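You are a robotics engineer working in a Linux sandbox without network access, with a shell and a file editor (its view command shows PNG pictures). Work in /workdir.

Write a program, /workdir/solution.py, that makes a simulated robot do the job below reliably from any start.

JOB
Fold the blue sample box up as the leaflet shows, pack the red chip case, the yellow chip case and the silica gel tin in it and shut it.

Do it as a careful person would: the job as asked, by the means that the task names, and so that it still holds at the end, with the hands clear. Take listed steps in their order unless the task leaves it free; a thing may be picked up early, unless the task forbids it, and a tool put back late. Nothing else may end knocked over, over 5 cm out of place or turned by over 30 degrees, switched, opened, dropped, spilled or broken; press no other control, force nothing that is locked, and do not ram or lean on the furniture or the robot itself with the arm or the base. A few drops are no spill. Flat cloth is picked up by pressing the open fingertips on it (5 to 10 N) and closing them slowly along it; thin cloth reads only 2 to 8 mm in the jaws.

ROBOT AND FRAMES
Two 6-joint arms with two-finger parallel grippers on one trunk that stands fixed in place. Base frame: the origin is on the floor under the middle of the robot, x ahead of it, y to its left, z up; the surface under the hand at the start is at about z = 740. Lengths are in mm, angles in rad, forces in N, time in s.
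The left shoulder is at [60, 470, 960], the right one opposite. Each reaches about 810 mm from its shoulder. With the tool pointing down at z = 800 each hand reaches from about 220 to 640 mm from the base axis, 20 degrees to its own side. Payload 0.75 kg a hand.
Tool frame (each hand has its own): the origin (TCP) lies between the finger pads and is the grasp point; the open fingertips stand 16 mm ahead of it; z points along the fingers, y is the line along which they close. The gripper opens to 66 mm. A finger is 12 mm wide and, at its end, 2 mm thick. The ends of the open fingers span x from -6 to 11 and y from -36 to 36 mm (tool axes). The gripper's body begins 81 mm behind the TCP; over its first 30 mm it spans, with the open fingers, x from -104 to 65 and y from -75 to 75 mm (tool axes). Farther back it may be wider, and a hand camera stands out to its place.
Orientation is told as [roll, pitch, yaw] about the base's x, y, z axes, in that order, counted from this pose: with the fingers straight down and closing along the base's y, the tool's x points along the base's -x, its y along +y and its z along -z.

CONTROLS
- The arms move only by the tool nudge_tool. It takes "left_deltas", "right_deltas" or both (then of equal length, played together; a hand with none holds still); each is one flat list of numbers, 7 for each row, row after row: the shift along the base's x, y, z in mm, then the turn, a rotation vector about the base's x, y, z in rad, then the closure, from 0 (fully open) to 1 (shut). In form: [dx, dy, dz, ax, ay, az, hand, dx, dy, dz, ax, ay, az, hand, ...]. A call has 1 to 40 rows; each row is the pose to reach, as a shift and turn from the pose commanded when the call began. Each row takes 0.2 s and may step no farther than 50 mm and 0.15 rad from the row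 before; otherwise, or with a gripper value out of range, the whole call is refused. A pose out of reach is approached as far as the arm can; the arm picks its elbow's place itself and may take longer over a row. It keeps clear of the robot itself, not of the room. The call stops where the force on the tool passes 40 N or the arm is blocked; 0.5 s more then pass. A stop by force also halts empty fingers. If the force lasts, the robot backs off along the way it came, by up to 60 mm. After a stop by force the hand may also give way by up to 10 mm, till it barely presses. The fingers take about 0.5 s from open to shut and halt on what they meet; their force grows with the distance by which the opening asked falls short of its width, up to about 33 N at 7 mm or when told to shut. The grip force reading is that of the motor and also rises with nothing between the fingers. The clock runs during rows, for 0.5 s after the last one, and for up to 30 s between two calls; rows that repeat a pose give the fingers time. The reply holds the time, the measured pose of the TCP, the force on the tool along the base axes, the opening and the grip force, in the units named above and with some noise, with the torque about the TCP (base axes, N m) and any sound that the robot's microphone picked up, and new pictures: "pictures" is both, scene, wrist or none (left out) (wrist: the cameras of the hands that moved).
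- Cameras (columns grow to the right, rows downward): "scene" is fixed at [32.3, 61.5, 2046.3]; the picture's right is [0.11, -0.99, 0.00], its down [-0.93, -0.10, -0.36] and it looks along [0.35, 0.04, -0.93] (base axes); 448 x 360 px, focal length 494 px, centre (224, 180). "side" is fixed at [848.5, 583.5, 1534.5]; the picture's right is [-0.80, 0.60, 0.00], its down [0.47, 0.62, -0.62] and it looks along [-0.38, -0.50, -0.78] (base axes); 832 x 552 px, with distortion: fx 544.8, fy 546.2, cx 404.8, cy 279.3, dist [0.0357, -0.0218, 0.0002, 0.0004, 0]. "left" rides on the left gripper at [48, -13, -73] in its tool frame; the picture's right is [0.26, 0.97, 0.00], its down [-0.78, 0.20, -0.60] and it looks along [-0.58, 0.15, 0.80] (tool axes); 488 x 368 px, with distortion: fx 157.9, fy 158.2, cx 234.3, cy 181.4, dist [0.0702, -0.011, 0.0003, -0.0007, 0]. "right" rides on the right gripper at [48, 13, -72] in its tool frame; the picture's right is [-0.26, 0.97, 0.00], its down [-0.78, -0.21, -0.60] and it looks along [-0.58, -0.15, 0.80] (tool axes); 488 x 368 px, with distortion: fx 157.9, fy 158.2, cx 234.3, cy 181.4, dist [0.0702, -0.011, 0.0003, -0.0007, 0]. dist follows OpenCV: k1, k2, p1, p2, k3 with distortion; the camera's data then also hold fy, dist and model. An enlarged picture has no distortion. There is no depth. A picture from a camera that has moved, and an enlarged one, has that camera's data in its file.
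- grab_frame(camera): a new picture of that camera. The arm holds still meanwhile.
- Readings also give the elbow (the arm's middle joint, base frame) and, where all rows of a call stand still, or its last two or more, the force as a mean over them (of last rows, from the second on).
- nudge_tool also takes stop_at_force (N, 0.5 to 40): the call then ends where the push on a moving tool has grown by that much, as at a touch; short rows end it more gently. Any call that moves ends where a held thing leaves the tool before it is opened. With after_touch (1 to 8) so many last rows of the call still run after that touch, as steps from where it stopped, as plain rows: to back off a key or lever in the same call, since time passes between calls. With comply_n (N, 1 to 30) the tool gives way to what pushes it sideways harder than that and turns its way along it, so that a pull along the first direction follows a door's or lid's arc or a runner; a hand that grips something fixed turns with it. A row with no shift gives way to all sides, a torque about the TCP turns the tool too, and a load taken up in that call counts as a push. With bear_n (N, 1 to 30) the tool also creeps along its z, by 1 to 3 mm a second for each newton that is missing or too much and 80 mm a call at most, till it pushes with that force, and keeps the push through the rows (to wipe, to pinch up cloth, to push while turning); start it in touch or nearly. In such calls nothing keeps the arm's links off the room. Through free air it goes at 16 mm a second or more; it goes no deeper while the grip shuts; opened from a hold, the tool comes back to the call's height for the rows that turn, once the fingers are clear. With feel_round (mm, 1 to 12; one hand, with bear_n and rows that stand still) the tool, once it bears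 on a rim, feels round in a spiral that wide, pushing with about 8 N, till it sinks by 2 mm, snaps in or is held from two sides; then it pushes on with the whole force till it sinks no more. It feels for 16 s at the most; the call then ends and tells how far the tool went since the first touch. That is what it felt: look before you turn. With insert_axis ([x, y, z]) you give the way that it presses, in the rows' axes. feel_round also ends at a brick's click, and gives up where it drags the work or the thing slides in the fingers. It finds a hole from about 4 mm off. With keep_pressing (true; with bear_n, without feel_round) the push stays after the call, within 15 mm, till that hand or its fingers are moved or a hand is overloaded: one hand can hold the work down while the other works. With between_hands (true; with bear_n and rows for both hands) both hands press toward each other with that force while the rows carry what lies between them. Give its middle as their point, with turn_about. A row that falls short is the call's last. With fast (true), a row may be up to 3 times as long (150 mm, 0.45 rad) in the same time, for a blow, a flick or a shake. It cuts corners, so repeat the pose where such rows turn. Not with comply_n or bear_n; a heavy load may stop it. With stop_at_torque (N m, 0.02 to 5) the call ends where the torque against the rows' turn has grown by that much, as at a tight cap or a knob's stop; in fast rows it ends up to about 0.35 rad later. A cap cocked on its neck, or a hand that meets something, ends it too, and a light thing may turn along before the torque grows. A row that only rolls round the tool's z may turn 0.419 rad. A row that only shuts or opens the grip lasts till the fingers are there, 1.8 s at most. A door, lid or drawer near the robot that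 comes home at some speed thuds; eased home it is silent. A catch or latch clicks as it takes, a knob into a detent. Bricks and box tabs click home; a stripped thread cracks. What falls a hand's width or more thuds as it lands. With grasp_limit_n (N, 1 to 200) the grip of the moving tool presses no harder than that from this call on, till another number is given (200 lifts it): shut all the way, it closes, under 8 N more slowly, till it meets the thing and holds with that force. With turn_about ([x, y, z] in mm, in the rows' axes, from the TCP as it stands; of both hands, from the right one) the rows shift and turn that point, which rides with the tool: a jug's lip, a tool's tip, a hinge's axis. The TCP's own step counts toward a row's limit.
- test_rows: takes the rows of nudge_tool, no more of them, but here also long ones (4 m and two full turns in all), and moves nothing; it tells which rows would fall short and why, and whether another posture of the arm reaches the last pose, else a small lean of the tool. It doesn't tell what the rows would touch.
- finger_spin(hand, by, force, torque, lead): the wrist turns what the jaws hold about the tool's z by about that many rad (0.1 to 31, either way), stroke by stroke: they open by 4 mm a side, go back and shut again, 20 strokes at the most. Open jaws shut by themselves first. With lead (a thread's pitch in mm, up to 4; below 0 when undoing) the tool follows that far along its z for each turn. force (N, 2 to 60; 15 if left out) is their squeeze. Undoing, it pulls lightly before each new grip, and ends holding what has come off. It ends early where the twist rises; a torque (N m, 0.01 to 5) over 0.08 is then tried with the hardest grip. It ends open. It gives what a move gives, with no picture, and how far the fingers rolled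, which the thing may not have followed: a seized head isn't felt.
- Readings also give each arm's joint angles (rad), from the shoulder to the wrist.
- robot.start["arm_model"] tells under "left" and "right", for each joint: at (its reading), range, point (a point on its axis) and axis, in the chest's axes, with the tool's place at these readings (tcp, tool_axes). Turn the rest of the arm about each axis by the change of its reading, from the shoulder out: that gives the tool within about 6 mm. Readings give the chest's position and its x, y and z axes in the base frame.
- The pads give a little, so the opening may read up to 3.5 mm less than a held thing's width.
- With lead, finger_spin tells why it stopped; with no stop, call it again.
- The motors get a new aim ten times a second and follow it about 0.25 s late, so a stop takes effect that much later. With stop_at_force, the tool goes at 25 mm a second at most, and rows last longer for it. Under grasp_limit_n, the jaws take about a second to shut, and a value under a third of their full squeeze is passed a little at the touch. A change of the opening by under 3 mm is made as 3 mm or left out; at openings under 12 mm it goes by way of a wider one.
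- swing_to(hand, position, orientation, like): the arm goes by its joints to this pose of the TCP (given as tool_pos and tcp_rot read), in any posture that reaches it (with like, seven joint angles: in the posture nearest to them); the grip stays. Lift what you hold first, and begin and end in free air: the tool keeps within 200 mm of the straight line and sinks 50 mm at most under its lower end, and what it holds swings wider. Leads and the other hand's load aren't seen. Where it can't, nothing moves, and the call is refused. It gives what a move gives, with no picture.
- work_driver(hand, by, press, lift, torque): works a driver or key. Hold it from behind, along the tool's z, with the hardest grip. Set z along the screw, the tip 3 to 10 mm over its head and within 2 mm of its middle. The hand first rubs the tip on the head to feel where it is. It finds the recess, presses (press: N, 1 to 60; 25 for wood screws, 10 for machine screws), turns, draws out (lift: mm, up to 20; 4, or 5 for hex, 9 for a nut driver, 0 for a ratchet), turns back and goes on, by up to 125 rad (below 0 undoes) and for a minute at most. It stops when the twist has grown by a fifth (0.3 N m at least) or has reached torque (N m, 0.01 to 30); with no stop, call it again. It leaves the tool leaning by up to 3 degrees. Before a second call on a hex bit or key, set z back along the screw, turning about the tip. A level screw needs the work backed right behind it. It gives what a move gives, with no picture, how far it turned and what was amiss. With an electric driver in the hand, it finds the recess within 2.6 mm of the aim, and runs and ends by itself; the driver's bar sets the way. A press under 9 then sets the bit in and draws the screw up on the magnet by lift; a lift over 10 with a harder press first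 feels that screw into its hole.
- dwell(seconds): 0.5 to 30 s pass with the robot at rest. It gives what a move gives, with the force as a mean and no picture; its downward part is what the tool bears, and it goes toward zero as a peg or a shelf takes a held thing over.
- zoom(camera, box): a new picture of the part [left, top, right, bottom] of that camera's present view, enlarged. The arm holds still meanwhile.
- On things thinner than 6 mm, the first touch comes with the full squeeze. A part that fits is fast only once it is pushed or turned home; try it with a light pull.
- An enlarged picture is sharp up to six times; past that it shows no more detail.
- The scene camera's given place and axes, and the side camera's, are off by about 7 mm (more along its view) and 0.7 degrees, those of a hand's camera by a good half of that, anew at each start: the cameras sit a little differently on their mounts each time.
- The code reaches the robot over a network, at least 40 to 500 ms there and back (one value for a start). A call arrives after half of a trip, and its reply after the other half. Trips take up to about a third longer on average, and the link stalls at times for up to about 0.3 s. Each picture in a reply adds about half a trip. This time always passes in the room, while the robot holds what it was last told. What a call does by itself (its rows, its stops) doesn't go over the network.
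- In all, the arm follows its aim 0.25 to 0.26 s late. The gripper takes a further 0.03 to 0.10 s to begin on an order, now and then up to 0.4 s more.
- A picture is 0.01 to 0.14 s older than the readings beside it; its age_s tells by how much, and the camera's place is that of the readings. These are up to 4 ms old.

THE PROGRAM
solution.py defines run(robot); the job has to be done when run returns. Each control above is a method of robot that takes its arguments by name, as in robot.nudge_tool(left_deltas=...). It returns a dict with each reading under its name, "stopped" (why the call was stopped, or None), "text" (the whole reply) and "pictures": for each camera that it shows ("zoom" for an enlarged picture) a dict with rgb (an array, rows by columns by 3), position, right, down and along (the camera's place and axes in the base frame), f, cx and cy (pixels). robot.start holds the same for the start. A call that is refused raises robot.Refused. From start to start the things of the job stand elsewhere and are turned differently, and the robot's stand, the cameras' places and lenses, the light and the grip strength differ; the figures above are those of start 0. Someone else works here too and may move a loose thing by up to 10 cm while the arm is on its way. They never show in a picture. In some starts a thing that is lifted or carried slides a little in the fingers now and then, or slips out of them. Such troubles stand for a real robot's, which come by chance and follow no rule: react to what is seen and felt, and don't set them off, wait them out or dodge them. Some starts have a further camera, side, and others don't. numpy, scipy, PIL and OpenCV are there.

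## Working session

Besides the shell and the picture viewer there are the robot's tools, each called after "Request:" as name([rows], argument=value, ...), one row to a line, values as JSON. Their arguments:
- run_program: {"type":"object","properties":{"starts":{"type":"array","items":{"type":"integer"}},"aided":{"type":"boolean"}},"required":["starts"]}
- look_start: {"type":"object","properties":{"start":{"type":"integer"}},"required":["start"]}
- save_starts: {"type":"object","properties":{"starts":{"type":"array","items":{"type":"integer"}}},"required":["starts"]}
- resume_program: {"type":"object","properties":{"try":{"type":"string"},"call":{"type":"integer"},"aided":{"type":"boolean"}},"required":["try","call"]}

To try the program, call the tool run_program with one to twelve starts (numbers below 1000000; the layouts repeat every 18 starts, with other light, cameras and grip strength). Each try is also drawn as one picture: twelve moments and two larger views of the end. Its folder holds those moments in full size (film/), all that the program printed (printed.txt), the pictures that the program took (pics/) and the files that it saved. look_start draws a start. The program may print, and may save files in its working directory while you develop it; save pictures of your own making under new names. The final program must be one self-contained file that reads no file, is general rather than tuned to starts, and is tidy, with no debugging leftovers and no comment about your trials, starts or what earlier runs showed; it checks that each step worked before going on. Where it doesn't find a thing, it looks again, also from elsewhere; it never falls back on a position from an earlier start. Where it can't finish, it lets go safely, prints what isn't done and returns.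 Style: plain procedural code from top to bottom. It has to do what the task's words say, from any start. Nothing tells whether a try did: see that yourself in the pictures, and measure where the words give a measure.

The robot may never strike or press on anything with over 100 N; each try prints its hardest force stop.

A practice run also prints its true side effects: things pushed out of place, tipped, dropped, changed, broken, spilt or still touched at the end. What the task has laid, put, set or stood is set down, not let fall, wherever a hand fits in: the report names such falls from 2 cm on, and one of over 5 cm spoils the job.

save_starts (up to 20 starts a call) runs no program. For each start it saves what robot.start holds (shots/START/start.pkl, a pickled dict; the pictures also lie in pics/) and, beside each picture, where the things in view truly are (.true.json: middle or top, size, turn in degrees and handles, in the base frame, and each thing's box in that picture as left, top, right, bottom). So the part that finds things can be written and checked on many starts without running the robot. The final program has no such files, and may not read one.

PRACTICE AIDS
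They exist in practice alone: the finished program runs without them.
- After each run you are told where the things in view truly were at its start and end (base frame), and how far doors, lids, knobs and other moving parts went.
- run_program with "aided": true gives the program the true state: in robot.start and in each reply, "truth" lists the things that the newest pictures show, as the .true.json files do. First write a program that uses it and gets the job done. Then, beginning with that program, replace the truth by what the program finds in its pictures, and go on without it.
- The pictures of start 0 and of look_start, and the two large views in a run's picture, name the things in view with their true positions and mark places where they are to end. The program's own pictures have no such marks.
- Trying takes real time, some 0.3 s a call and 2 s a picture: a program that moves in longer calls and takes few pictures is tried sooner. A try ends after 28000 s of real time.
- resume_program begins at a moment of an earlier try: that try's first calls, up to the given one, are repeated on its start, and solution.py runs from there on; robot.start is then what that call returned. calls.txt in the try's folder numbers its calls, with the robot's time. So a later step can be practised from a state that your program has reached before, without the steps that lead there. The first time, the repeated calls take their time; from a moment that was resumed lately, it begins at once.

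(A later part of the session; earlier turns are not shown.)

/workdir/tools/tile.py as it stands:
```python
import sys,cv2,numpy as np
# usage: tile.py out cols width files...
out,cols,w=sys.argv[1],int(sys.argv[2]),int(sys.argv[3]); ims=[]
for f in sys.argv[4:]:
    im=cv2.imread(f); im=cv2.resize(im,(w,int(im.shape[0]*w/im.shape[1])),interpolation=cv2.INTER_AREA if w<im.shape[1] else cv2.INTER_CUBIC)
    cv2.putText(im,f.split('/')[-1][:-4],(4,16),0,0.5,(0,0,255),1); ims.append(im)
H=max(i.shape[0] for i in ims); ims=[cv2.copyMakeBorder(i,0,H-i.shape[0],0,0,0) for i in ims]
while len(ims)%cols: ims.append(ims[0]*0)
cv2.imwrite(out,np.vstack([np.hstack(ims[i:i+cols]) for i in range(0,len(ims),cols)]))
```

```bash
cd /workdir && cat src/p3.py && cat src/p7.py
```

```text
# ---------------------------------------------------------------- the work frame

def roles():
    """The hand nearer the lid and the hand nearer the front."""
    return HANDS[::S["mirror"]]


def station(x, y, yaw):
    """A place to work on the box, told for a lid on the robot's left and mirrored for one on its right."""
    return np.array([x, y * S["mirror"], rad(yaw) if S["mirror"] > 0 else np.pi - rad(yaw)])


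def way_to(goal, count):
    here = S["box"][:3]
    return here + np.linspace(0, 1, count)[:, None] * np.r_[goal[:2] - here[:2], wrap(goal[2] - here[2])]


def lay(place=None, z=0, pitch=0, roll=0, about=(0, 0, 0)):
    """Sets the work frame: the box here or at this place, raised by z, its front up by pitch and its "-" side by roll."""
    x, y, yaw = S["box"][:3] if place is None else place
    flat = rot_z(yaw) * [S["mirror"], 1, 1]
    axes = flat @ rot_x(-rad(pitch)) @ rot_y(rad(roll))
    S["frame"] = np.array([x, y, TABLE + z]) + (flat - axes) @ about, axes


def D(u, v, z):
    """A direction in the work frame."""
    return S["frame"][1] @ [u, v, z]


def B(u, v, z):
    """A point in the work frame."""
    return S["frame"][0] + D(u, v, z)


def tool(z, x):
    y = unit(np.cross(z, x))
    return np.column_stack([np.cross(y, unit(z)), y, unit(z)])


def A(heading, tilt, roll):
    """An attitude in the work frame."""
    R = attitude(heading, tilt, roll)
    return tool(D(*R[:, 2]), D(*R[:, 0]))


def cos_sin(degrees):
    return np.cos(rad(degrees)), np.sin(rad(degrees))


# ---------------------------------------------------------------- looking

ARM_SPREAD = np.r_[0.02, 0.02, 0.02, 0.05, 0.05, 0.05, 0, 0.001, 0.003, 0.005, 0.005, 0, 8, 8, 6, 0.008, 0.008,
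                   2, 2, 2, 0.006, 0.006, 0.006]
FIRST_SPREADS = {"scene": np.r_[6, 6, 8, 0.01, 0.01, 0.01], "left": ARM_SPREAD, "right": ARM_SPREAD}
LATER_SPREADS = {"scene": np.zeros(6), **{hand: np.r_[np.zeros(17), 1.5, 1.5, 1.5, 0.005, 0.005, 0.005] for hand in HANDS}}


def aside(hand):
    return np.array([290, 350 * SIGN[hand], TABLE + 225]), attitude(-42 * SIGN[hand], 14, 0)


def withdraw(hand):
    """Straight up, and then aside."""
    p = tip_now(hand)[0]
    return [to([p[0], p[1], max(p[2], TABLE + 160)], step=35), to(*aside(hand), OPEN, step=45, free=True)]


def fit_box(views, guess, loose):
    spread = np.r_[10, 10, 0.07, np.full(len(PANELS) - 1, 0.01)]
    spread[[i for name in loose for i in named(name)]] = 0.15
    box, _, met, sought = fit_all(views, guess, spread, LATER_SPREADS, (24, 16, 10, 7, 5, 3, 2))
    return box, met.sum() / max(sought.sum(), 1)


def look(*loose):
    """Takes the hands aside and finds the box, and the folds named, which are only roughly known."""
    views = views_of(move({h: withdraw(h) for h in HANDS}, rest=2, pictures="wrist"))
    guess = S["box"]
    for _ in range(2):
        box, agreement = fit_box([scene_around(rim_points(guess), 35)] + views, guess, loose)
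        if agreement > 0.5:
            S["box"] = box
            return lay()
        guess = search_box(scene(), S["box"])
    raise Trouble("the box is not where and how it should be")


def survey():
    """Finds the flat blank, and from views of it the errors of the arms and cameras."""
    looks = [(-40, 150, 170, -40, 5, 0), (-50, 90, 110, -50, 20, 0), (-20, 110, 100, -95, 35, 60), (20, 120, 100, -90, 35, -50),
             (-40, 150, 90, -50, 10, -110), (-70, 140, 100, 0, 35, -60), (-60, 150, 90, -10, 30, 60), (-50, 150, 80, -50, 5, 100)]
    for _ in range(3):
        box = search_box(scene(), S["box"])
        S["mirror"] = 1 if np.cos(box[2]) > 0 else -1
        views = [scene_around(rim_points(box), 50)]
        x, y = np.clip(rim_points(box).mean(0)[:2], (380, -120), (500, 120))
        for dx, dy, dz, heading, tilt, roll in looks:
            views += views_of(move({h: [to([x + dx, y + dy * SIGN[h], TABLE + dz], attitude(heading * SIGN[h], tilt, roll * SIGN[h]),
                                           step=40, free=True)] for h in HANDS}, rest=2, pictures="wrist"))
        move({h: withdraw(h) for h in HANDS})
        views.append(scene_around(rim_points(box), 50))
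        box, errors, met, sought = fit_all(views, box, np.r_[30, 30, 0.1, np.zeros(len(PANELS) - 1)], FIRST_SPREADS,
                                           (28, 22, 16, 10, 6, 4, 2, 2))
        if met.sum() > 0.7 * sought.sum():
            S["box"], S["errors"] = box, errors
            return lay()
    raise Trouble("the flat box was not found")


# ---------------------------------------------------------------- the job

def begin(robot):
    S.update(robot=robot, q={}, gap={}, goal={}, aim={}, clicked=False, mirror=1, box=np.zeros(len(PANELS) + 2),
             grip={h: 0.0 for h in HANDS}, push={h: np.zeros(3) for h in HANDS},
             errors={"scene": np.zeros(6), "left": np.zeros(23), "right": np.zeros(23)})
    take(robot.start)
    S["wide"] = make_view("scene", robot.start["pictures"]["scene"])
    for hand in HANDS:
        S["aim"][hand] = read_pose(robot.start, hand)


def let_go():
    """Lowers what is held, opens the fingers and draws them back, whatever they meet on the way."""
    def lower(hand, p, R):
        low = (np.vstack(BODY[hand]) @ R[2]).min() - TIP @ R[2] + p[2] - TABLE
        held = S["grip"][hand] > 0.3 and S["gap"][hand] > 0.8 and np.abs(R[2, 1]) < 0.5 or 0.8 < S["gap"][hand] < 8
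        return [to(p - held * np.clip(min(p[2] - TABLE - 30, low - 12), 0, 200) * UP, step=12)]

    def release(hand, p, R):
        return [to(p, gap=min(S["gap"][hand] + 24, OPEN) if S["gap"][hand] > 0.8 else None), to(p - 45 * R[:, 2], step=10)]
    for stage in (lower, release):
        for hand in HANDS:
            try:
                move({hand: stage(hand, *tip_now(hand))})
            except Trouble as trouble:
                print("While letting go:", trouble)


STEPS = (
    (crease_sides, ("side",), lambda: folds("side").min() > 35),
    (press_sides, ("side", "front_ear", "back_ear"), lambda: folds("side").min() > 83),
    (fold_front_ears, ("front_ear", "side"), lambda: folds("front_ear").min() > 78),
    (fold_back_ears, ("back_ear", "side"), lambda: folds("back_ear").min() > 78),
    (crease_front, ("front", "top", "inner"), lambda: folds("front")[0] > 20),
    (roll_front, ("front", "side"), lambda: S["clicked"] and folds("front")[0] > 80),
    (crease_back, ("back", "lid"), lambda: folds("back")[0] > 14),
    (crease_flap, ("back", "lid", "flap"), lambda: folds("flap")[0] > 35),
    (crease_wings, ("back", "lid", "wing"), lambda: folds("wing").min() > 35),
    (press_wings, ("back", "lid", "wing"), lambda: folds("wing").min() > 86),
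    (shut_lid, ("back", "lid"), lambda: folds("back")[0] + folds("lid")[0] > 175))


def accomplish(step, loose, done):
    """Works at a step until the pictures show it done."""
    for _ in range(4):
        if done():
            return
        try:
            step()
        except Trouble as trouble:
            print(f"{step.__name__}: {trouble}; looking again")
            let_go()
        look(*loose)
    require(done(), step.__name__ + " does not succeed")


def prepare():
    for hand in HANDS:
        swing(hand, posture(hand, *aside(hand)))
    survey()


def run(robot):
    begin(robot)
    left = list(STEPS)
    try:
        prepare()
        while left:
            accomplish(*left[0])
            left.pop(0)
        print("The box is folded, packed and shut.")
    except Trouble as trouble:
        let_go()
        print(f"Gave up: {trouble}. Not done:", ", ".join(step.__name__ for step, _, _ in left))
```

```bash
cd /workdir && cat src/p5.py
```

```text
# ---------------------------------------------------------------- holding and carrying the box

SIDES_STATION = (386, 6, -40)
FRONT_STATION = (412, 8, -4)
LID_STATION = (295, 0, -90)
SHUT_STATION = (400, -20, -15)
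BACK_CREASE = (0, 86.6, CARD / 2)


def above(p, R, gap, height=160):
    """A way point over p, reached through free air."""
    return to([p[0], p[1], max(p[2], TABLE + height)], R, gap, step=40, free=True)


def rise(hand, height=110):
    p = tip_now(hand)[0]
    return [to(p, step=4), to([p[0], p[1], max(p[2], TABLE + height)], step=20)]


def hold(u, v, R, gap=44, force=20, z=4):
    """Both fingertips come down on the card and hold it to the table."""
    return [above(B(u, v, z), R, gap), to(B(u, v, z + 40), step=25), to(B(u, v, z + 9), step=12), to(B(u, v, z), push=-force * UP, step=4)]


def pad_pose(crease, out, along, reach, lean, flip):
    """A panel between the pads: the hand comes over its free edge, leaning along the crease, to reach mm from it."""
    c, n = cos_sin(lean)
    return crease + reach * out, tool(n * along - c * out, flip * along)


def side_pose(s, fold, v, depth, lean, flip, z=CARD / 2):
    c, n = cos_sin(fold)
    return pad_pose(B(s * 81.5, v, z), D(s * c, 0, n), D(0, 1, 0), 51.2 - depth, lean, flip)


def take_card(poses):
    """Each hand goes on to its pose and shuts on the card there."""
    move({h: [to(*pose, step=9), to(*pose, gap=0)] for h, pose in poses.items()}, rest=3, grasp_limit_n=200)
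    require(all(0.8 < S["gap"][h] < 8 for h in poses), "the card is not between the pads")


def take_side(hand, s, *grip):
    """Takes a standing side from above; gives the hand's pose on it for a depth of the grip."""
    v, lean, flip = grip
    fold = folds("side")[int(s > 0)]
    p, R = side_pose(s, fold, v, -35, lean, flip)
    move({hand: [above(p, R, 40, 125), to(p, step=25)]})
    take_card({hand: side_pose(s, fold, v, 28, lean, flip)})
    return lambda depth=28: side_pose(s, 90, v, depth, lean, flip)


def leave(pose, gap=36):
    """Opens the pads and draws them off the card."""
    return [to(*pose(), step=5), to(*pose(), gap=gap), to(*pose(-40), step=14)]


def carry(goal):
    """Slides the box to the goal, held by whichever side and hand leave the most room."""
    way, near = way_to(goal, 5), rim_points(S["box"])

    def room(hand, s, v, lean, flip):
        lay()
        margins = [ease(hand, *side_pose(s, 90, v, 28, lean, flip), near)]
        for place, depth in [(way[0], -40), *((place, 28) for place in way[1:]), (way[-1], -40)]:
            lay(place)
            margins.append(ease(hand, *side_pose(s, 90, v, depth, lean, flip)))
        return min(margins) - 0.2 * abs(v - 10) - 0.2 * abs(lean)
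    hand, s, *grip = max(product(HANDS, (-1, 1), (-20, 10, 40), (-45, -25, 0, 25, 45), (-1, 1)), key=lambda option: room(*option))
    lay()
    pose, route = take_side(hand, s, *grip), []
    for place in way:
        lay(place, 4)
        route.append(to(*pose(), step=15))
    move({hand: route})
    S["box"][:3] = goal
    lay()
    move({hand: leave(pose)})


def bring(place):
    """Sees to it that the box stands at this station."""
    goal = station(*place)
    for _ in range(3):
        if np.linalg.norm(goal[:2] - S["box"][:2]) < 20 and abs(wrap(goal[2] - S["box"][2])) < rad(6):
            return lay()
        carry(goal)
        look()
    raise Trouble("the box does not follow the hand")


# ---------------------------------------------------------------- the sides

def pinch_poses():
    return (B(0, 110, 4), A(-90, 35, 180)), (B(2, -72, 4), A(90, 30, 0))


def drag_within_reach():
    """Slides a blank that one hand cannot reach to the middle of the table, under the fingertips of the other."""
    for _ in range(3):
        lay()
        if min(ease(h, *pose) for h, pose in zip(roles(), pinch_poses())) > 5:
            return
        way = way_to(station(*FRONT_STATION), 4)

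        def room(hand, heading, roll):
            margins = []
            for place in way:
                lay(place)
                margins.append(ease(hand, B(0, 60, 4), A(heading, 25, roll)))
            return min(margins)
        hand, heading, roll = max(product(HANDS, range(0, 360, 30), (0, 180)), key=lambda option: room(*option))
        lay()
        route = hold(0, 60, A(heading, 25, roll), OPEN, 10)
        for place in way:
            lay(place)
            route.append(to(B(0, 60, 4), A(heading, 25, roll), push=-10 * UP, step=10))
        move({hand: route + [to(B(0, 60, 4)), to(B(0, 60, 40), step=10)]})
        move({hand: withdraw(hand)})
        survey()
    raise Trouble("the flat box stays out of reach")


def lift_blank():
    """Picks the flat blank up by the strip between its two slots, and carries it to the station for the sides."""
    lid_hand, front_hand = roles()
    (_, holding), (_, pinching) = pinch_poses()
    move({lid_hand: hold(0, 110, holding, 30),
          front_hand: hold(2, -69, pinching, OPEN, 10, 5) + [to(B(2, -76, 4), push=D(0, -3, -12), step=1)]})
    move({front_hand: [to(B(2, -75, 3), push=-12 * UP, step=1), to(B(2, -75, 3), gap=40, push=-12 * UP)]}, rest=4, grasp_limit_n=14)
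    require(48 < S["gap"][front_hand] < 57, "the fingertips missed the slots")
    move({lid_hand: rise(lid_hand) + withdraw(lid_hand)[1:]})
    move({front_hand: [to(B(2, -75, 3), step=4), to(B(2, -75, 26), step=8)]})
    S["box"][:3] = station(*SIDES_STATION)
    lay()
    move({front_hand: [to(B(0, -75, 30), A(90, 27, 0), step=9)]})
    require(S["gap"][front_hand] > 48, "the blank slipped out of the fingers")


def crease_sides():
    """Each hand takes a side of the lifted blank; they lay its floor on the table and fold the sides up."""
    lid_hand, front_hand = roles()
    drag_within_reach()
    lift_blank()

    def near(fold, z, depth=25):
        return side_pose(-1, fold, 0, depth, -40, -1, z)

    def far(fold, z, depth=25):
        return side_pose(1, fold, 0, depth, 30, -1, z)
    lay(None, 80, 14, 10, (0, -75, 0))
    move({front_hand: [to(B(0, -75, 0), A(90, 38, 0), step=8)],
          lid_hand: [to(*near(5, 30, -45), 40, free=True), to(*near(5, 1, -15), step=15)]})
    take_card({lid_hand: near(5, 1)})
    move({front_hand: [to(B(0, -75, 0), gap=60), to(B(0, -90, 50), step=15), to(B(80, -150, 100), step=30)]})
    lay(None, 85)
    move({lid_hand: [to(*near(5, 1), step=8)], front_hand: [to(*far(25, 0, -70), OPEN, free=True), to(*far(25, -50, -25), step=15)]})
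    take_card({front_hand: far(25, -50)})
    lay()
    hands = ((lid_hand, near), (front_hand, far))
    move({h: [to(*pose(fold, z)) for fold, z in ((30, 45), (40, 35), (50, 25), (60, 12), (70, 4), (82, 3), (95, 3))] for h, pose in hands})
    expect(side=50)
    move({h: [to(*pose(fold, 2)) for fold in (85, 75, 65)] + leave(lambda depth=25: pose(58, 2, depth)) for h, pose in hands})


def press_sides():
    """Both sides are pushed in far enough to spring back upright."""
    bring(SIDES_STATION)
    hands = list(zip(roles(), (-1, 1), (A(-36, 45, -90), A(144, 42, 90))))

    def at(s, fold, force=0, **options):
        c, n = cos_sin(fold)
        return to(B(s * (81.5 + 42 * c + 3 * n), 0, CARD / 2 + 42 * n - 3 * c), push=force * D(-s * n, 0, c), **options)
    move({h: [above(B(s * 150, 0, 0), R, 0), to(B(s * 150, 0, 70), step=25), to(B(s * 140, 0, 22), step=15)] for h, s, R in hands})
    stroke = [(40, 0), (50, 0), (60, 1), (70, 2), (80, 2), (90, 3), (100, 3), (110, 3), (120, 3.5), (130, 3.5), (140, 7)]
    hardest = 27 if folds("side").min() > 70 else 23
    move({h: [at(s, fold, force, step=8) for fold, force in stroke] for h, s, _ in hands}, rest=2)
    expect(side=88, front_ear=-13, back_ear=-13)
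    for fold, force in ((146, 16), (149, hardest)):
        move({h: [at(s, fold, force, step=0.6)] for h, s, _ in hands}, rest=2)
    move({h: [at(s, fold, force, step=12) for fold, force in ((140, 4), (125, 2), (110, 1), (95, 0), (80, 0), (70, 0))]
          + [to(B(s * 130, 0, 90), step=20)] for h, s, _ in hands})


# ---------------------------------------------------------------- the ears and the front wall

def ear_pose(s, e, fold, away=0):
    """The flank of the shut fingers bears on the ear of side s at end e, folded so."""
    R = tool(D(0.2 * s + 0.1, -0.35 * e, -1), D(0, -e, 0))
    c, n = cos_sin(fold)
    out, normal, z = D(-s * n, e * c, 0), D(s * c, e * n, 0), 26
    tips = block((-5.5, 5.5), (-2, 2), (0,)) @ R.T
    edges = block((-27.5, 27.5), (-23, 23), (-61,)) @ R.T - tips
    tops = tips + edges * ((47 - z - tips[:, 2]) / edges[:, 2])[:, None]
    return (B(81.5 * s, 83.2 * e, z) + (42 - tops.mean(0) @ out) * out
            + (CARD / 2 + away - (np.vstack([tips, tops]) @ normal).min()) * normal), R


def fold_ears(name, e, pusher, holder):
    """Sweeps the ears at one end in, far past square, while the other hand keeps their side upright."""
    bring(FRONT_STATION)
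    for s, now in zip((-1, 1), folds(name)):
        if now < 78:
            pose, first = take_side(holder, s, -30 * e, 35 * e, -e), min(now - 19, 40)
            p, R = ear_pose(s, e, first, 8)
            move({holder: [to(*pose(), push=D(2 * s, 0, -6))], pusher: [above(p, R, 0, 120), to(p + 40 * UP, step=25), to(p, step=15)]})
            move({pusher: [to(*ear_pose(s, e, fold), step=8) for fold in np.linspace(first + 10, 164, 16)]}, rest=2)
            S["box"][named(name)[int(s > 0)]] = rad(88)
            move({pusher: [to(*ear_pose(s, e, fold, 3), step=15) for fold in np.linspace(164, 65, 6)]
                  + [to(ear_pose(s, e, 65, 3)[0] + D(0, 40 * e, 90), step=20)]})
            move({holder: leave(pose)})


def fold_front_ears():
    fold_ears("front_ear", -1, *roles()[::-1])


def fold_back_ears():
    fold_ears("back_ear", 1, *roles())


def front_point(fold, r):
    c, n = cos_sin(fold)
    return -86.6 - r * c, CARD / 2 + r * n


def one_tip(finger, v, z, tilt, gap, **options):
    """The leading (1) or the trailing (-1) fingertip of the hand at the front wall goes here."""
    c, n = cos_sin(tilt)
    return to(B(28, v, z) - finger * gap / 2 * D(0, c, n), A(94, tilt, 90), gap, **options)


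def hold_floor():
    return hold(-24, 24, A(-80, 28, 180), 36)


def crease_front():
    """One hand lifts the front end on to a finger of the other, which then raises the wall."""
    bring(FRONT_STATION)
    lid_hand, front_hand = roles()
    pose = take_side(lid_hand, -1, -20, -25, 1)
    ready, under = one_tip(-1, -240, 10, 55, OPEN, step=20), one_tip(-1, -170, 9, 55, OPEN, step=10)
    lay(None, 0, 5, 0, (0, 342, 0))
    move({lid_hand: [to(*pose(), step=6)], front_hand: [above(ready["p"], ready["R"], OPEN, 130), ready]})
    move({front_hand: [under]})
    lay(None, 8)
    move({lid_hand: leave(pose)})
    lay()
    move({lid_hand: rise(lid_hand, 130)[1:] + hold_floor()})
    path = ((12, 88), (25, 88), (40, 84), (55, 78), (70, 74))
    move({front_hand: [one_tip(-1, *front_point(fold, r), 55, OPEN, step=7) for fold, r in path]})
    expect(front=34)
    move({front_hand: [one_tip(-1, *front_point(fold, r), 55, OPEN, step=14) for fold, r in path[3:0:-1]] + [one_tip(-1, -230, 25, 55, OPEN)]})
    move({lid_hand: rise(lid_hand)})


def roll_front():
    """Rolls the wall's top and the inner wall over the ears, squeezes them together and slides the tabs home."""
    bring(FRONT_STATION)
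    lid_hand, front_hand = roles()
    start = one_tip(1, -205, 25, 42, 0, step=20)
    move({lid_hand: hold_floor(), front_hand: [above(start["p"], start["R"], 0, 130), start]})
    move({front_hand: [one_tip(1, *front_point(fold, r), tilt, 0, step=8) for fold, r, tilt in ((15, 98, 42), (28, 91, 42), (42, 83, 40), (55, 76, 35))]
          + [one_tip(1, -112, 72, 25, 0, step=6), one_tip(1, -100, 70, 12, 0, step=6), one_tip(1, -100, 70, 5, 36)]})
    expect(front=90, top=80, inner=100)
    move({front_hand: [one_tip(1, v, z, 5, 36, push=force * D(0, *cos_sin(-slope)), step=3) for v, z, force, slope in
                       ((-90, 70, 5, 0), (-83, 69.5, 10, 20), (-75, 66, 15, 50), (-70.5, 60, 17, 75), (-69, 53, 18, 95))]})
    move({front_hand: [one_tip(1, v, z, tilt, gap, push=-force * UP, step=6) for v, z, tilt, gap, force in
                       ((-55, 50, 5, 60, 4), (-48, 40, 5, OPEN, 4), (-48, 8, 0, OPEN, 3))]})
    move({front_hand: [to(B(28, -78, 8), gap=34, step=6), to(B(28, -83, 8), gap=0, step=4)]}, rest=4, grasp_limit_n=200)
    S["clicked"] = False
    for squeeze in (8, 14, 8):
        if not S["clicked"]:
            move({front_hand: [to(B(28, -83, 10), gap=16), to(B(28, -83, 20), step=5)]})
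            move({front_hand: [to(B(28, -83, 20), gap=0)]}, rest=5, grasp_limit_n=squeeze)
            move({front_hand: [to(B(28, -83, 18), push=-10 * UP, step=2), to(B(28, -83, 12), push=-(10 + 0.8 * squeeze) * UP, step=1)]}, rest=2)
    move({front_hand: [to(B(28, -83, 16), gap=36), to(B(28, -83, 110), step=15)]})
    move({lid_hand: rise(lid_hand)})


# ---------------------------------------------------------------- the back wall and the lid

def crease_back():
    """Stands the tray up over its back wall, which stays on the table, and sets it down again."""
    bring(FRONT_STATION)
    lid_hand, front_hand = roles()
    pose = take_side(lid_hand, -1, 42, 25, 1)

    def pitched(pitch, z=0, **options):
        lay(None, z, pitch, 0, BACK_CREASE)
        return to(*pose(), **options)

    def under(pitch):
        lay(None, 0, pitch, 0, BACK_CREASE)
        return B(-10, -65, -3 - 23 * np.tan(rad(max(62 - pitch, 0))))
    ready = [above(B(-10, -150, 0), A(95, 45, 90), 0, 130), to(B(-10, -135, 40), step=25), to(B(-10, -110, 10), step=15)]
    move({lid_hand: [pitched(21, 5, step=5)], front_hand: ready})
    move({front_hand: [to(under(21) + 4 * UP, step=10)]})
    expect(back=24)
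    pitches = (30, 40, 50, 60, 70, 80, 92)
    move({lid_hand: [pitched(p, push=-7 * UP, step=20) for p in pitches], front_hand: [to(under(p), step=30) for p in pitches]})
    pitches = (80, 65, 50)
    move({lid_hand: [pitched(p, step=15) for p in pitches], front_hand: [to(under(p) + D(0, -1.5, -1) * (80 - p), step=40) for p in pitches]})
    lay()
    move({front_hand: [to(B(60, -170, 130), step=40)]})
    move({lid_hand: [pitched(p, 1, step=15) for p in (35, 15, 0)] + leave(pose)})


def lid_slope(share):
    """How steeply a point of the lid, this share of the way from its crease, stands over the back crease."""
    return folds("back")[0] + share * folds("lid")[0]


def crease_flap():
    """While one hand holds the tray, the other takes the flap and folds it over the lid."""
    bring(FRONT_STATION)
    lid_hand, front_hand = roles()
    pose, slope = take_side(front_hand, 1, 10, 25, -1), lid_slope(0.76)

    def flap(back, fold, depth=24):
        lay(None, 0, -back, 0, BACK_CREASE)
        return pad_pose(B(-10, 300.4, CARD / 2), D(0, *cos_sin(fold)), D(1, 0, 0), 41.6 - depth, 15, -1)
    now = folds("flap")[0] + 0.24 * folds("lid")[0]
    p, R = flap(slope, now, -35)
    move({lid_hand: [above(p, R, OPEN, 230), to(p, step=25)]})
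    take_card({lid_hand: flap(slope, now)})
    expect(flap=52)
    move({lid_hand: [to(*flap(back, fold), step=20) for back, fold in ((38, 25), (32, 50), (26, 75), (20, 105)) if fold > now]})
    move({lid_hand: [to(*flap(back, fold), step=20) for back, fold in ((28, 85), (36, 68))] + leave(lambda depth=24: flap(slope, 56, depth))})
    lay()
    move({front_hand: leave(pose)})


def crease_wings():
    """Each hand takes a wing and folds it up."""
    bring(LID_STATION)
    hands, slope = list(zip(roles(), (-1, 1), folds("wing"))), lid_slope(0.64)
    lay(None, 0, -slope, 0, BACK_CREASE)

    def wing(s, fold, depth=22):
        c, n = cos_sin(fold)
        return pad_pose(B(s * 77, 230, CARD / 2), D(s * c, 0, n), D(0, 1, 0), 43.1 - depth, 22 - slope, -1)
    move({h: [above(*wing(s, now + 18, -45), 50), to(*wing(s, now + 18, -25), step=20)] for h, s, now in hands})
    take_card({h: wing(s, now + 18) for h, s, now in hands})
    expect(wing=52)
    pairs = ((30, 30), (45, 45), (60, 52), (80, 50), (102, 48), (80, 52), (62, 62), (52, 80), (48, 102))
    move({h: [to(*wing(s, pair[s > 0]), step=20) for pair in pairs] for h, s, _ in hands})
    move({h: [to(*wing(s, 58), step=20)] + leave(lambda depth=22: wing(s, 58, depth)) for h, s, _ in hands})


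def press_wings():
    """One hand holds the lid flat while the other presses a wing down on it, so that it springs back square."""
    bring(LID_STATION)
    slope = lid_slope(0.5)

    def on_lid(share, off=4):
        c, n = cos_sin(slope * share)
        return B(0, 86.6 + 103 * c, off + 103 * n)
    for pusher, holder, s, now in zip(roles(), roles()[::-1], (-1, 1), folds("wing")):
        def at(fold, force=0, r=31, **options):
            c, n = cos_sin(fold)
            return to(B(s * (77 + r * c + 3 * n), 218, CARD / 2 + r * n - 3 * c), push=force * D(-s * n, 0, c), **options)
        if now < 86:
            move({holder: [above(on_lid(1), A(90 - 20 * s, 28, 180), 54), to(on_lid(1, 18), step=15)]
                  + [to(on_lid(share), step=10) for share in (1, 0.6, 0.3, 0)] + [to(on_lid(0), push=-25 * UP)],
                  pusher: [above(B(s * 170, 218, 0), A(90 + 75 * s, 42, 90 * s), 0, 130)]})
            S["box"][named("wing")[int(s > 0)]] = rad(93)
            move({pusher: [at(25, r=70, step=20), at(25, r=42, step=12)] + [at(fold, force, step=8) for fold, force in
                  ((35, 0), (50, 1), (70, 3), (90, 5), (115, 6), (135, 6), (150, 6), (170, 7))]}, rest=2)
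            move({pusher: [at(fold, force, step=12) for fold, force in ((150, 4), (125, 2), (100, 0), (70, 0))] + [at(65, r=100, step=20)]})
            move({holder: [to(on_lid(share), step=12) for share in (0, 0.4, 0.8)] + [to(on_lid(1, 70), step=20), to(B(-s * 130, 200, 160))]})


def straddle(fold, force=0, stop=0, **options):
    """One fingertip bears on the lid, shut so far, and the other on the back wall behind it."""
    c, n = cos_sin(fold)
    upper, lower = np.array([86.6 - 42 * n + 1.5 * c, 52.3 + 42 * c + 1.5 * n]), np.array([89.0, 37])
    span = upper - lower
    return to(B(0, *(upper + lower) / 2), A(-82, np.degrees(np.arctan2(span[1], -span[0])), -90), np.linalg.norm(span),
              push=D(0, -force * c - stop, -force * n), **options)


def on_flap(lid, flap, force=0, off=0, **options):
    """The fingertips bear on the flap's face, with the lid shut and the flap folded so far."""
    (c, n), (fc, fn) = cos_sin(lid), cos_sin(lid + flap)
    off += CARD / 2 + 5.5 * abs(np.sin(rad(lid + flap - 135)))
    return to(B(0, 86.6 - 163 * n - 30 * fn - off * fc, 52.3 + 163 * c + 30 * fc - off * fn), A(90, 45, 180),
              push=force * D(0, n, -c), **options)


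def shut_lid():
    """One hand raises the back wall and lowers the lid; the other holds the box, tucks the flap in and presses the lid home."""
    bring(SHUT_STATION)
    lid_hand, front_hand = roles()
    flap = folds("flap")[0]
    move({front_hand: hold(0, -83, A(90, 42, 180), 56, z=54), lid_hand: [above(B(0, 380, 0), A(-82, 84, -90), 0, 190), to(B(0, 350, 84))]})
    move({lid_hand: [to(B(0, 200, 84), step=15), to(B(0, 150, 88), push=D(0, -2, 0), step=10),
                     to(B(0, 150, 65), A(-82, 77, -90), 57, push=D(0, -2, 0), step=6), straddle(16, 2, 2, step=8), straddle(18, 2, 5, step=4)]})
    move({lid_hand: [straddle(fold, 3, 5, step=4) for fold in (24, 34, 42, 50, 60)] + [straddle(60, 3, 1)]})
    move({front_hand: [to(B(0, -83, 56), step=4), to(B(0, -125, 70), step=10), to(B(0, -125, 145), step=15), on_flap(60, flap, off=14, step=10)]})
    expect(back=88, lid=94, flap=86)
    tuck = [(60, flap, 0), (60, 0.6 * flap + 42, 2), (61, 0.3 * flap + 72, 3), (64, 104, 4), (69, 107, 4), (74, 107, 4), (78, 106, 4)]
    move({front_hand: [on_flap(*stage, step=3) for stage in tuck], lid_hand: [straddle(lid, 3, 1 + force) for lid, _, force in tuck]})
    move({lid_hand: [straddle(80, 12, 4)]})
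    move({front_hand: [to(B(0, -100, 68), step=5), to(B(0, -95, 110), step=15), to(B(0, -55, 100), step=15)], lid_hand: [straddle(84, 12, 1)]})
    move({front_hand: [to(B(0, -55, 55), step=6), to(B(0, -55, 53), push=-15 * UP)], lid_hand: [straddle(86, 4), straddle(86)]})
    move({lid_hand: [to(B(0, 110, 110), step=12)]})
    move({front_hand: rise(front_hand)})
```

```bash
cd /workdir && cat src/tail.py && cat tools/build.py && cat tools/dry2.py && ls runs | tail -12 && ls runs/051_start0 && ls tools dev
```

```text
# ================================================================ DEV TAIL
import pickle, time, zlib
np.set_printoptions(suppress=True, precision=1, linewidth=200)
_run, _take, _move, _look, _make_view, _accomplish = run, take, move, look, make_view, accomplish
T_NAMES = {"front": "front wall", "top": "wall top", "inner": "inner wall", "back": "back wall", "lid": "lid", "flap": "lid flap"}
G = {"n": 0, "step": "", "reply": {}, "truth": {}, "looks": 0, "pics": [], "readings": {}}


class Counter:
    def __init__(s, robot): s.r = robot; s.start = robot.start; s.Refused = robot.Refused
    def __getattr__(s, k):
        f = getattr(s.r, k)
        def g(**a): G["n"] += 1; return f(**a)
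        return g


def take(reply):
    G["readings"].update({k: v for k, v in reply.items() if k not in ("pictures", "truth", "text")})
    if reply.get("truth"): G["truth"] = {t["name"].replace("blue sample box ", ""): t for t in reply["truth"]}; G.setdefault("all", {}).update(G["truth"])
    if reply.get("heard"): print("     heard", reply["heard"])
    if reply.get("stopped"): print("     STOP", reply["stopped"])
    return _take(reply)


def make_view(name, picture):
    v = _make_view(name, picture)
    G["pics"].append((name, {k: (cv2.imencode(".png", x)[1] if k == "rgb" else x) for k, x in picture.items()}, dict(S["q"]), dict(S["gap"])))
    return v


def true_box():
    T = G.get("all", {})
    if "blue sample box" not in T: return None
    b, box, names = T["blue sample box"], S["box"].copy(), dict(T_NAMES)
    for s, t in zip("-+", ("left", "right")[::S["mirror"]]):
        names.update({"side" + s: t + " side", "front_ear" + s: t + " front ear", "back_ear" + s: t + " back ear", "wing" + s: t + " lid wing"})
    box[:3] = b["centre"][0], b["centre"][1], rad(b["yaw"])
    for k, n in names.items():
        if n in T: box[2 + PART[k]] = rad(T[n]["now"])
    return box


SHORT = [p[0].replace("front_ear", "fe").replace("back_ear", "be").replace("side", "s").replace("wing", "w").replace("front", "fr").replace("inner", "in") for p in PANELS[1:]]
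def show(box):
    tilt = G.get("all", {}).get("blue sample box", {}).get("tilt")
    return f"({box[0]:.0f},{box[1]:.0f},{np.degrees(wrap(box[2])):.0f}){' tilt%d' % tilt if tilt else ''} " + " ".join(f"{n}{a:+.0f}".replace("++", "+ ").replace("-+", "- ") for n, a in zip(SHORT, np.degrees(box[3:])) if abs(a) > 1.5)


def dump(tag, **more):
    G["looks"] += 1
    pickle.dump({"pics": G["pics"], "S": {k: v for k, v in S.items() if k not in ("robot", "wide")}, "truth": true_box(), "things": G.get("all"), **more}, open(f"look_{G['looks']:02d}_{tag}.pkl", "wb"))
    G["pics"] = []


def move(routes, **options):
    reply = _move(routes, **options)
    if G["step"] in DEV["verbose"] or "all" in DEV["verbose"]:
        if G["all"]: order("grab_frame", camera="scene")
        r, s = G["readings"], f"  c{G['n']} t{G['readings']['time']:.0f}"
        for h in routes:
            g, R = S["goal"][h]; p, Rn = tip_now(h); flat = rot_z(S["box"][2]) * [S["mirror"], 1, 1]
            i = lambda v: "[" + ",".join(str(int(round(x))) for x in v @ flat) + "]"
            s += f" | {h[0]} {i(p - [*S['box'][:2], TABLE])} e{i(p - g)} F{i(np.array(r[h + '_ft_force']))} g{S['gap'][h]}"
        b = true_box()
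        if b is not None:
            old = G.get("last", b * 0); G["last"] = b.copy(); c = b.copy(); c[3:] *= np.abs(b - old)[3:] > 0.02
            s += " | " + show(c)
        print(s)
    return reply


def look(*loose):
    guess, G["pics"], t0, verbose = S["box"].copy(), [], time.process_time(), DEV["verbose"]
    DEV["verbose"] = ()
    try:
        _look(*loose); failed = ""
    except Trouble as e:
        failed = "FAILED " + str(e)
        if not DEV["truth"]: dump(G["step"], guess=guess, loose=loose); raise
    finally:
        DEV["verbose"] = verbose
    b = true_box()
    dump(G["step"], guess=guess, loose=loose)
    if b is None: return print(f" look{G['looks']} t{G['readings']['time']:.0f}", show(S["box"]))
    d = S["box"] - b; d[2] = wrap(d[2])
    print(f" look{G['looks']} t{G['readings']['time']:.0f}", show(b), f"| err {d[0]:.1f},{d[1]:.1f},{np.degrees(d[2]):.1f}", *[f"{n}:{a:+.0f}" for n, a in zip(SHORT, np.degrees(d[3:])) if abs(a) > 3.5], failed, f"cpu{time.process_time() - t0:.0f}")
    G["tries"] = G.get("tries", 0) + bool(loose)
    if DEV["truth"]:
        S["box"][3:] = b[3:]
        if np.hypot(*d[:2]) > 3 or abs(d[2]) > 0.03: S["box"][:3] = b[:3]
        lay()


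def accomplish(step, loose, done):
    def once():
        ok = done()
        if not ok and G["tries"] >= DEV["tries"]: raise Trouble("DEV: no more tries")
        return ok
    return _accomplish(step, loose, once)


def checkpoint(tag):
    pickle.dump({"S": {k: v for k, v in S.items() if k != "robot"}, "G": {k: v for k, v in G.items() if k != "pics"}}, open(f"cp_{tag}.pkl", "wb"))
    print(f"== {tag} call {G['n']}")


def run(robot):
    G["all"] = {}
    names = [s[0].__name__ for s in STEPS]
    try:
        if DEV["resume"]:
            d = pickle.load(open(DEV["resume"], "rb")); S.update(d["S"]); G.update(d["G"]); S["robot"] = Counter(robot); take(robot.start)
            first = names.index(DEV["resume"].split("cp_")[-1][:-4])
        else:
            begin(Counter(robot)); first = 0
            prepare()
            b = true_box(); dump("survey")
            print(" survey", show(S["box"]), "truth", b[:2] if b is not None else "", np.degrees(b[2]) if b is not None else "")
        for step in STEPS[first:]:
            G["step"] = step[0].__name__; G["tries"] = 0
            checkpoint(G["step"])
            if G["step"] == DEV["stop"]: return
            accomplish(*step)
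        print("DONE")
    except Trouble as trouble:
        print("GAVE UP", trouble)
"""build.py [final] | [resume=path] [verbose=a,b] [stop=step] [truth=0/1]"""
import sys,glob
src=''.join(open(f).read() for f in sorted(glob.glob('/workdir/src/p[0-9].py')))
open('/workdir/dev/final.py','w').write(src)
if 'final' not in sys.argv:
    a=dict(x.split('=') for x in sys.argv[1:])
    DEV={'resume':'/workdir/runs/'+a['resume'] if 'resume' in a else None,'verbose':tuple(a.get('verbose','').split(',')),'stop':a.get('stop'),'truth':int(a.get('truth',0)),'tries':int(a.get('tries',9))}
    src+=open('/workdir/src/tail.py').read()+f'\nDEV = {DEV!r}\n'
    if 'extra' in a: src+=open(a['extra']).read()
compile(src,'solution','exec')
open('/workdir/solution.py','w').write(src)
"""dry run of the steps: dry2.py start [step,step]"""
import sys,json,glob,time; sys.path.insert(0,'/workdir/dev')
import final as P
from final import *
from scipy.optimize import nnls
np.set_printoptions(suppress=True,precision=0,linewidth=200)
PLATE=block((-300,180),(-650,650),(760,835))
def dist(Pp,Q):
    lo=np.maximum(Pp.min(0)-Q.max(0),Q.min(0)-Pp.max(0)).max()
    if lo>40: return lo
    Dd=(Pp[:,None]-Q[None]).reshape(-1,3)
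    w=nnls(np.vstack([Dd.T,1e4*np.ones(len(Dd))]),np.r_[0,0,0,1e4],maxiter=2000)[0]
    return np.linalg.norm(w@Dd)
NAMES=['f1','f2','rail','cam','d405','wrist','fore','upper']
info={'xmax':0,'rows':0,'low':[]}
def fplay(paths,rest=1,**k):
    worst={}; line=[f.lineno for f in __import__('traceback').extract_stack() if f.filename.endswith('final.py')][:-1]
    for i in range(max(len(p) for p in paths.values())):
        qs=dict(S['q']); gaps=dict(S['gap'])
        for h,p in paths.items(): q,g,_=p[min(i,len(p)-1)]; qs[h]=q; gaps[h]=OPEN*(1-g)
        H={h:arm_hulls(h,qs[h],gaps[h]) for h in HANDS}; out={}
        for h in paths:
            out[h[0]+'-table']=min((c[:,2].min()-TABLE+6,n) for c,n in zip(H[h][2:],NAMES[2:]))
            out[h[0]+'-stand']=min((dist(c,PLATE),n) for c,n in zip(H[h][:7],NAMES))
            V=np.vstack(H[h][:7]); V=V[V[:,2]<TABLE+200]
            if len(V): out[h[0]+'-leaflet']=((660+0.25*(V[:,2]-TABLE)-V[:,0])[np.abs(V[:,1])<330].min(initial=99),'')
            info['low']+=[v for v in V if v[2]<TABLE+25]
        out['hands']=min((dist(a,b),n+'/'+m) for a,n in zip(H['left'],NAMES) for b,m in zip(H['right'],NAMES))
        for n,v in out.items():
            if n not in worst or v[0]<worst[n][0]: worst[n]=(*v,i)
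    for h,p in paths.items():
        Q=np.degrees([c[0] for c in p])
        if np.abs(Q[:,4]).min()<11 or Q[:,4].min()<0: print('   SINGULAR',line,h,Q[:,4].min().round())
        if (Q>np.degrees(Q_HIGH)-4).any() or (Q<np.degrees(Q_LOW)+4).any() or Q[:,2].min()<28: print('   LIMIT',line,h,Q.min(0).round(),Q.max(0).round())
        S['q'][h],S['grip'][h],S['push'][h]=p[-1]; S['gap'][h]=max(OPEN*(1-p[-1][1]),1.9); S['goal'][h]=tip_now(h)
        if k.get('grasp_limit_n')==14 and abs(S['gap'][h]-40)<1: S['gap'][h]=52
        if p[-1][1]==1-40/66 and len(paths)==1: S['gap'][h]=52
    bad={n:(round(v[0]),*v[1:]) for n,v in worst.items() if v[0]<12}
    if bad: print('   CLOSE',line,bad)
    info['rows']+=max(len(p) for p in paths.values())+5
    if 'grasp_limit_n' in k and k['grasp_limit_n']==8: S['clicked']=True
    return {'pictures':{}}
P.play=fplay; P.anchor=lambda h:None
def flook(*l): P.move({h:withdraw(h) for h in HANDS}); lay()
P.look=flook
def fsurvey(): S['box'][:3]=station(*FRONT_STATION); lay()
P.survey=fsurvey
if __name__=='__main__':
  for n in sys.argv[1].split(','):
    T={t['name']:t for t in json.load(open(f'/workdir/shots/{n}/pics/000_scene.true.json'))['things']}
    b=T['blue sample box']; box=np.zeros(17); box[:3]=b['centre'][0],b['centre'][1],rad(b['yaw'])
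    S.update(q={},gap={h:66 for h in HANDS},goal={},aim={},clicked=False,mirror=1 if np.cos(box[2])>0 else -1,box=box,grip={h:0. for h in HANDS},push={h:np.zeros(3) for h in HANDS},errors={'scene':np.zeros(6),'left':np.zeros(23),'right':np.zeros(23)})
    for h in HANDS: S['q'][h]=posture(h,*aside(h))
    lay(); print('start',n,b['centre'],b['yaw'])
    for step,loose,done in STEPS[:int(sys.argv[2]) if len(sys.argv)>2 else 99]:
        if step.__name__ in('pack','clear_table'): continue
        if len(sys.argv)<3: print(step.__name__,info['rows'])
        try: step()
        except Trouble as e: print('   TROUBLE',e,[f.lineno for f in __import__('traceback').extract_tb(e.__traceback__)])
        flook()
  np.save('/tmp/low.npy',np.array(info['low']))
040_start0
041_start0
042_start0
043_start0
044_start0
045_start0
046_start0
047_start0
048_start0
049_start0
050_start0
051_start0
calls.txt
cp_shut_lid.pkl
film
film.png
look_14_shut_lid.pkl
look_15_shut_lid.pkl
pics
printed.txt
solution.py
dev:
__pycache__
base.py
check.py
dbg.py
final.py
judge.py
model.py
motion.py
setup_.py
steps.py
vision.py
work.py

tools:
build.py
calfit.py
dry.py
dry2.py
geom.py
kinfit.py
kinfit2.py
last.sh
mosaic.py
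servo.py
servo2.py
stand.py
starts.py
stiff.py
tile.py
```

View /workdir/start0/pics/000_scene.png

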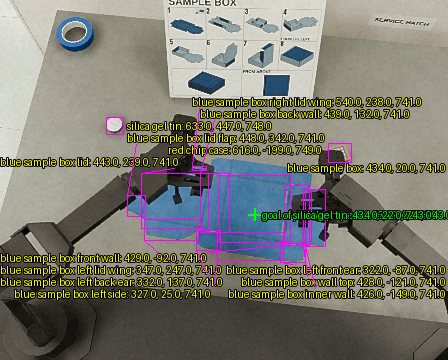

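```bash
cd /workdir && python3 - <<'E'
import json,glob,pickle,numpy as np
for n in range(18):
    T={}
    for f in glob.glob(f'shots/{n}/pics/*.true.json'):
        for t in json.load(open(f))['things']: T[t['name']]=t
    b=T['blue sample box']
    d=pickle.load(open(f'shots/{n}/start.pkl','rb'))
    s=f"{n:2d} box {b['centre'][:2]} {b['yaw']:.0f} |"
    for k in ('red chip case','yellow chip case','silica gel tin'):
        t=T.get(k)
        s+=f" {k[:3]} {t['centre'] if t else None} {t.get('yaw') if t else ''} {t.get('size') if t and n<3 else ''}|"
    print(s, list(d['pictures']), np.round(d['pictures']['scene']['position']), round(d['pictures']['scene']['f']))
    if n==0: print([k for k in T if 'box' not in k]); print(T['red chip case'])
E
python3 tools/tile.py /workdir/view/all.png 4 448 $(for n in 0 1 2 3 4 5 6 7 8 9 10 11; do echo shots/$n/pics/000_scene.png; done)
```

```text
 0 box [434.0, 20.0] -3 | red [616.0, -199.0, 749.0] -67.0 [50.0, 50.0, 18.0]| yel [430.0, -234.0, 749.0] 151.0 [50.0, 50.0, 18.0]| sil [633.0, 447.0, 748.0] -105.0 [45.0, 45.0, 17.0]| ['scene', 'right', 'left', 'side'] [  32.   62. 2046.] 494
['red chip case', 'yellow chip case', 'silica gel tin']
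{'name': 'red chip case', 'centre': [616.0, -199.0, 749.0], 'size': [50.0, 50.0, 18.0], 'yaw': -67.0, 'tilt': 0, 'foot_top_z': [740.0, 757.0]}
 1 box [479.0, 60.0] 1 | red [469.0, -342.0, 749.0] -5.0 [50.0, 50.0, 18.0]| yel [521.0, -248.0, 749.0] -117.0 [50.0, 50.0, 18.0]| sil [309.0, 342.0, 748.0] 10.0 [45.0, 45.0, 17.0]| ['scene', 'right', 'left', 'side'] [ 435.  -51. 1803.] 309
 2 box [447.0, 44.0] 2 | red [586.0, -387.0, 749.0] 122.0 [50.0, 50.0, 18.0]| yel [647.0, -203.0, 749.0] 125.0 [50.0, 50.0, 18.0]| sil [593.0, 419.0, 748.0] -93.0 [45.0, 45.0, 17.0]| ['scene', 'right', 'left', 'side'] [ 574.   87. 1828.] 322
 3 box [362.0, 31.0] -146 | red [647.0, -314.0, 749.0] -55.0 | yel [472.0, -381.0, 749.0] 63.0 | sil [459.0, 306.0, 748.0] -4.0 | ['scene', 'right', 'left', 'side'] [ 302.  -54. 1782.] 368
 4 box [391.0, -35.0] 144 | red [571.0, -501.0, 749.0] -6.0 | yel [511.0, -419.0, 749.0] -12.0 | sil [407.0, 371.0, 748.0] 132.0 | ['scene', 'right', 'left', 'side'] [ 277.  281. 1855.] 252
 5 box [491.0, 112.0] 174 | red [483.0, -288.0, 749.0] -108.0 | yel [411.0, -372.0, 749.0] 122.0 | sil [529.0, 391.0, 748.0] -156.0 | ['scene', 'right', 'left', 'side'] [ 249. -115. 1817.] 326
 6 box [426.0, 66.0] 24 | red [435.0, -211.0, 749.0] -78.0 | yel [642.0, -210.0, 749.0] 94.0 | sil [541.0, 435.0, 748.0] -28.0 | ['scene', 'right', 'left', 'side'] [ 325.   76. 1788.] 366
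 7 box [415.0, -55.0] 22 | red [303.0, -304.0, 749.0] -44.0 | yel [710.0, -318.0, 749.0] 164.0 | sil [553.0, 306.0, 748.0] 36.0 | ['scene', 'right', 'left', 'side'] [ 110. -204. 1803.] 333
 8 box [388.0, 50.0] -169 | red [358.0, -366.0, 749.0] -45.0 | yel [642.0, -388.0, 749.0] -27.0 | sil [479.0, 288.0, 748.0] 52.0 | ['scene', 'right', 'left', 'side'] [ 582.  -45. 1824.] 392
 9 box [433.0, 42.0] 3 | red [372.0, -291.0, 749.0] 107.0 | yel [635.0, -337.0, 749.0] 100.0 | sil [362.0, 509.0, 748.0] -148.0 | ['scene', 'right', 'left', 'side'] [ 107.  -12. 2212.] 470
10 box [507.0, 55.0] 160 | red [305.0, -295.0, 749.0] -8.0 | yel [473.0, -461.0, 749.0] -104.0 | sil [458.0, 306.0, 748.0] 74.0 | ['scene', 'right', 'left', 'side'] [  35.  142. 2102.] 494
11 box [468.0, 283.0] 22 | red [372.0, -82.0, 749.0] -97.0 | yel [503.0, 21.0, 749.0] -103.0 | sil [261.0, 147.0, 748.0] 49.0 | ['scene', 'right', 'left', 'side'] [ 441.    4. 1834.] 347
12 box [447.0, 27.0] -157 | red [344.0, -325.0, 749.0] -38.0 | yel [541.0, -370.0, 749.0] -171.0 | sil [322.0, 280.0, 748.0] -39.0 | ['scene', 'right', 'left', 'side'] [ 245. -309. 1798.] 374
13 box [461.0, -54.0] 16 | red [467.0, -381.0, 749.0] -13.0 | yel [581.0, -295.0, 749.0] 76.0 | sil [388.0, 431.0, 748.0] 94.0 | ['scene', 'right', 'left', 'side'] [ 537.   -9. 1860.] 375
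14 box [394.0, -8.0] 30 | red [309.0, -246.0, 749.0] -54.0 | yel [436.0, -257.0, 749.0] -82.0 | sil [438.0, 343.0, 748.0] -6.0 | ['scene', 'right', 'left', 'side'] [ 143.   70. 1773.] 409
15 box [425.0, -49.0] 24 | red [449.0, -410.0, 749.0] -158.0 | yel [504.0, -284.0, 749.0] 140.0 | sil [556.0, 350.0, 748.0] 152.0 | ['scene', 'right', 'left', 'side'] [ 254.   -9. 1820.] 374
16 box [449.0, 100.0] 160 | red [498.0, -258.0, 749.0] 76.0 | yel [527.0, -453.0, 749.0] 101.0 | sil [511.0, 377.0, 748.0] -115.0 | ['scene', 'right', 'left', 'side'] [ 308. -307. 1784.] 370
17 box [448.0, -100.0] -2 | red [689.0, -300.0, 749.0] -165.0 | yel [364.0, -383.0, 749.0] 89.0 | sil [320.0, 252.0, 748.0] 31.0 | ['scene', 'right', 'left', 'side'] [  98. -232. 1778.] 364
```

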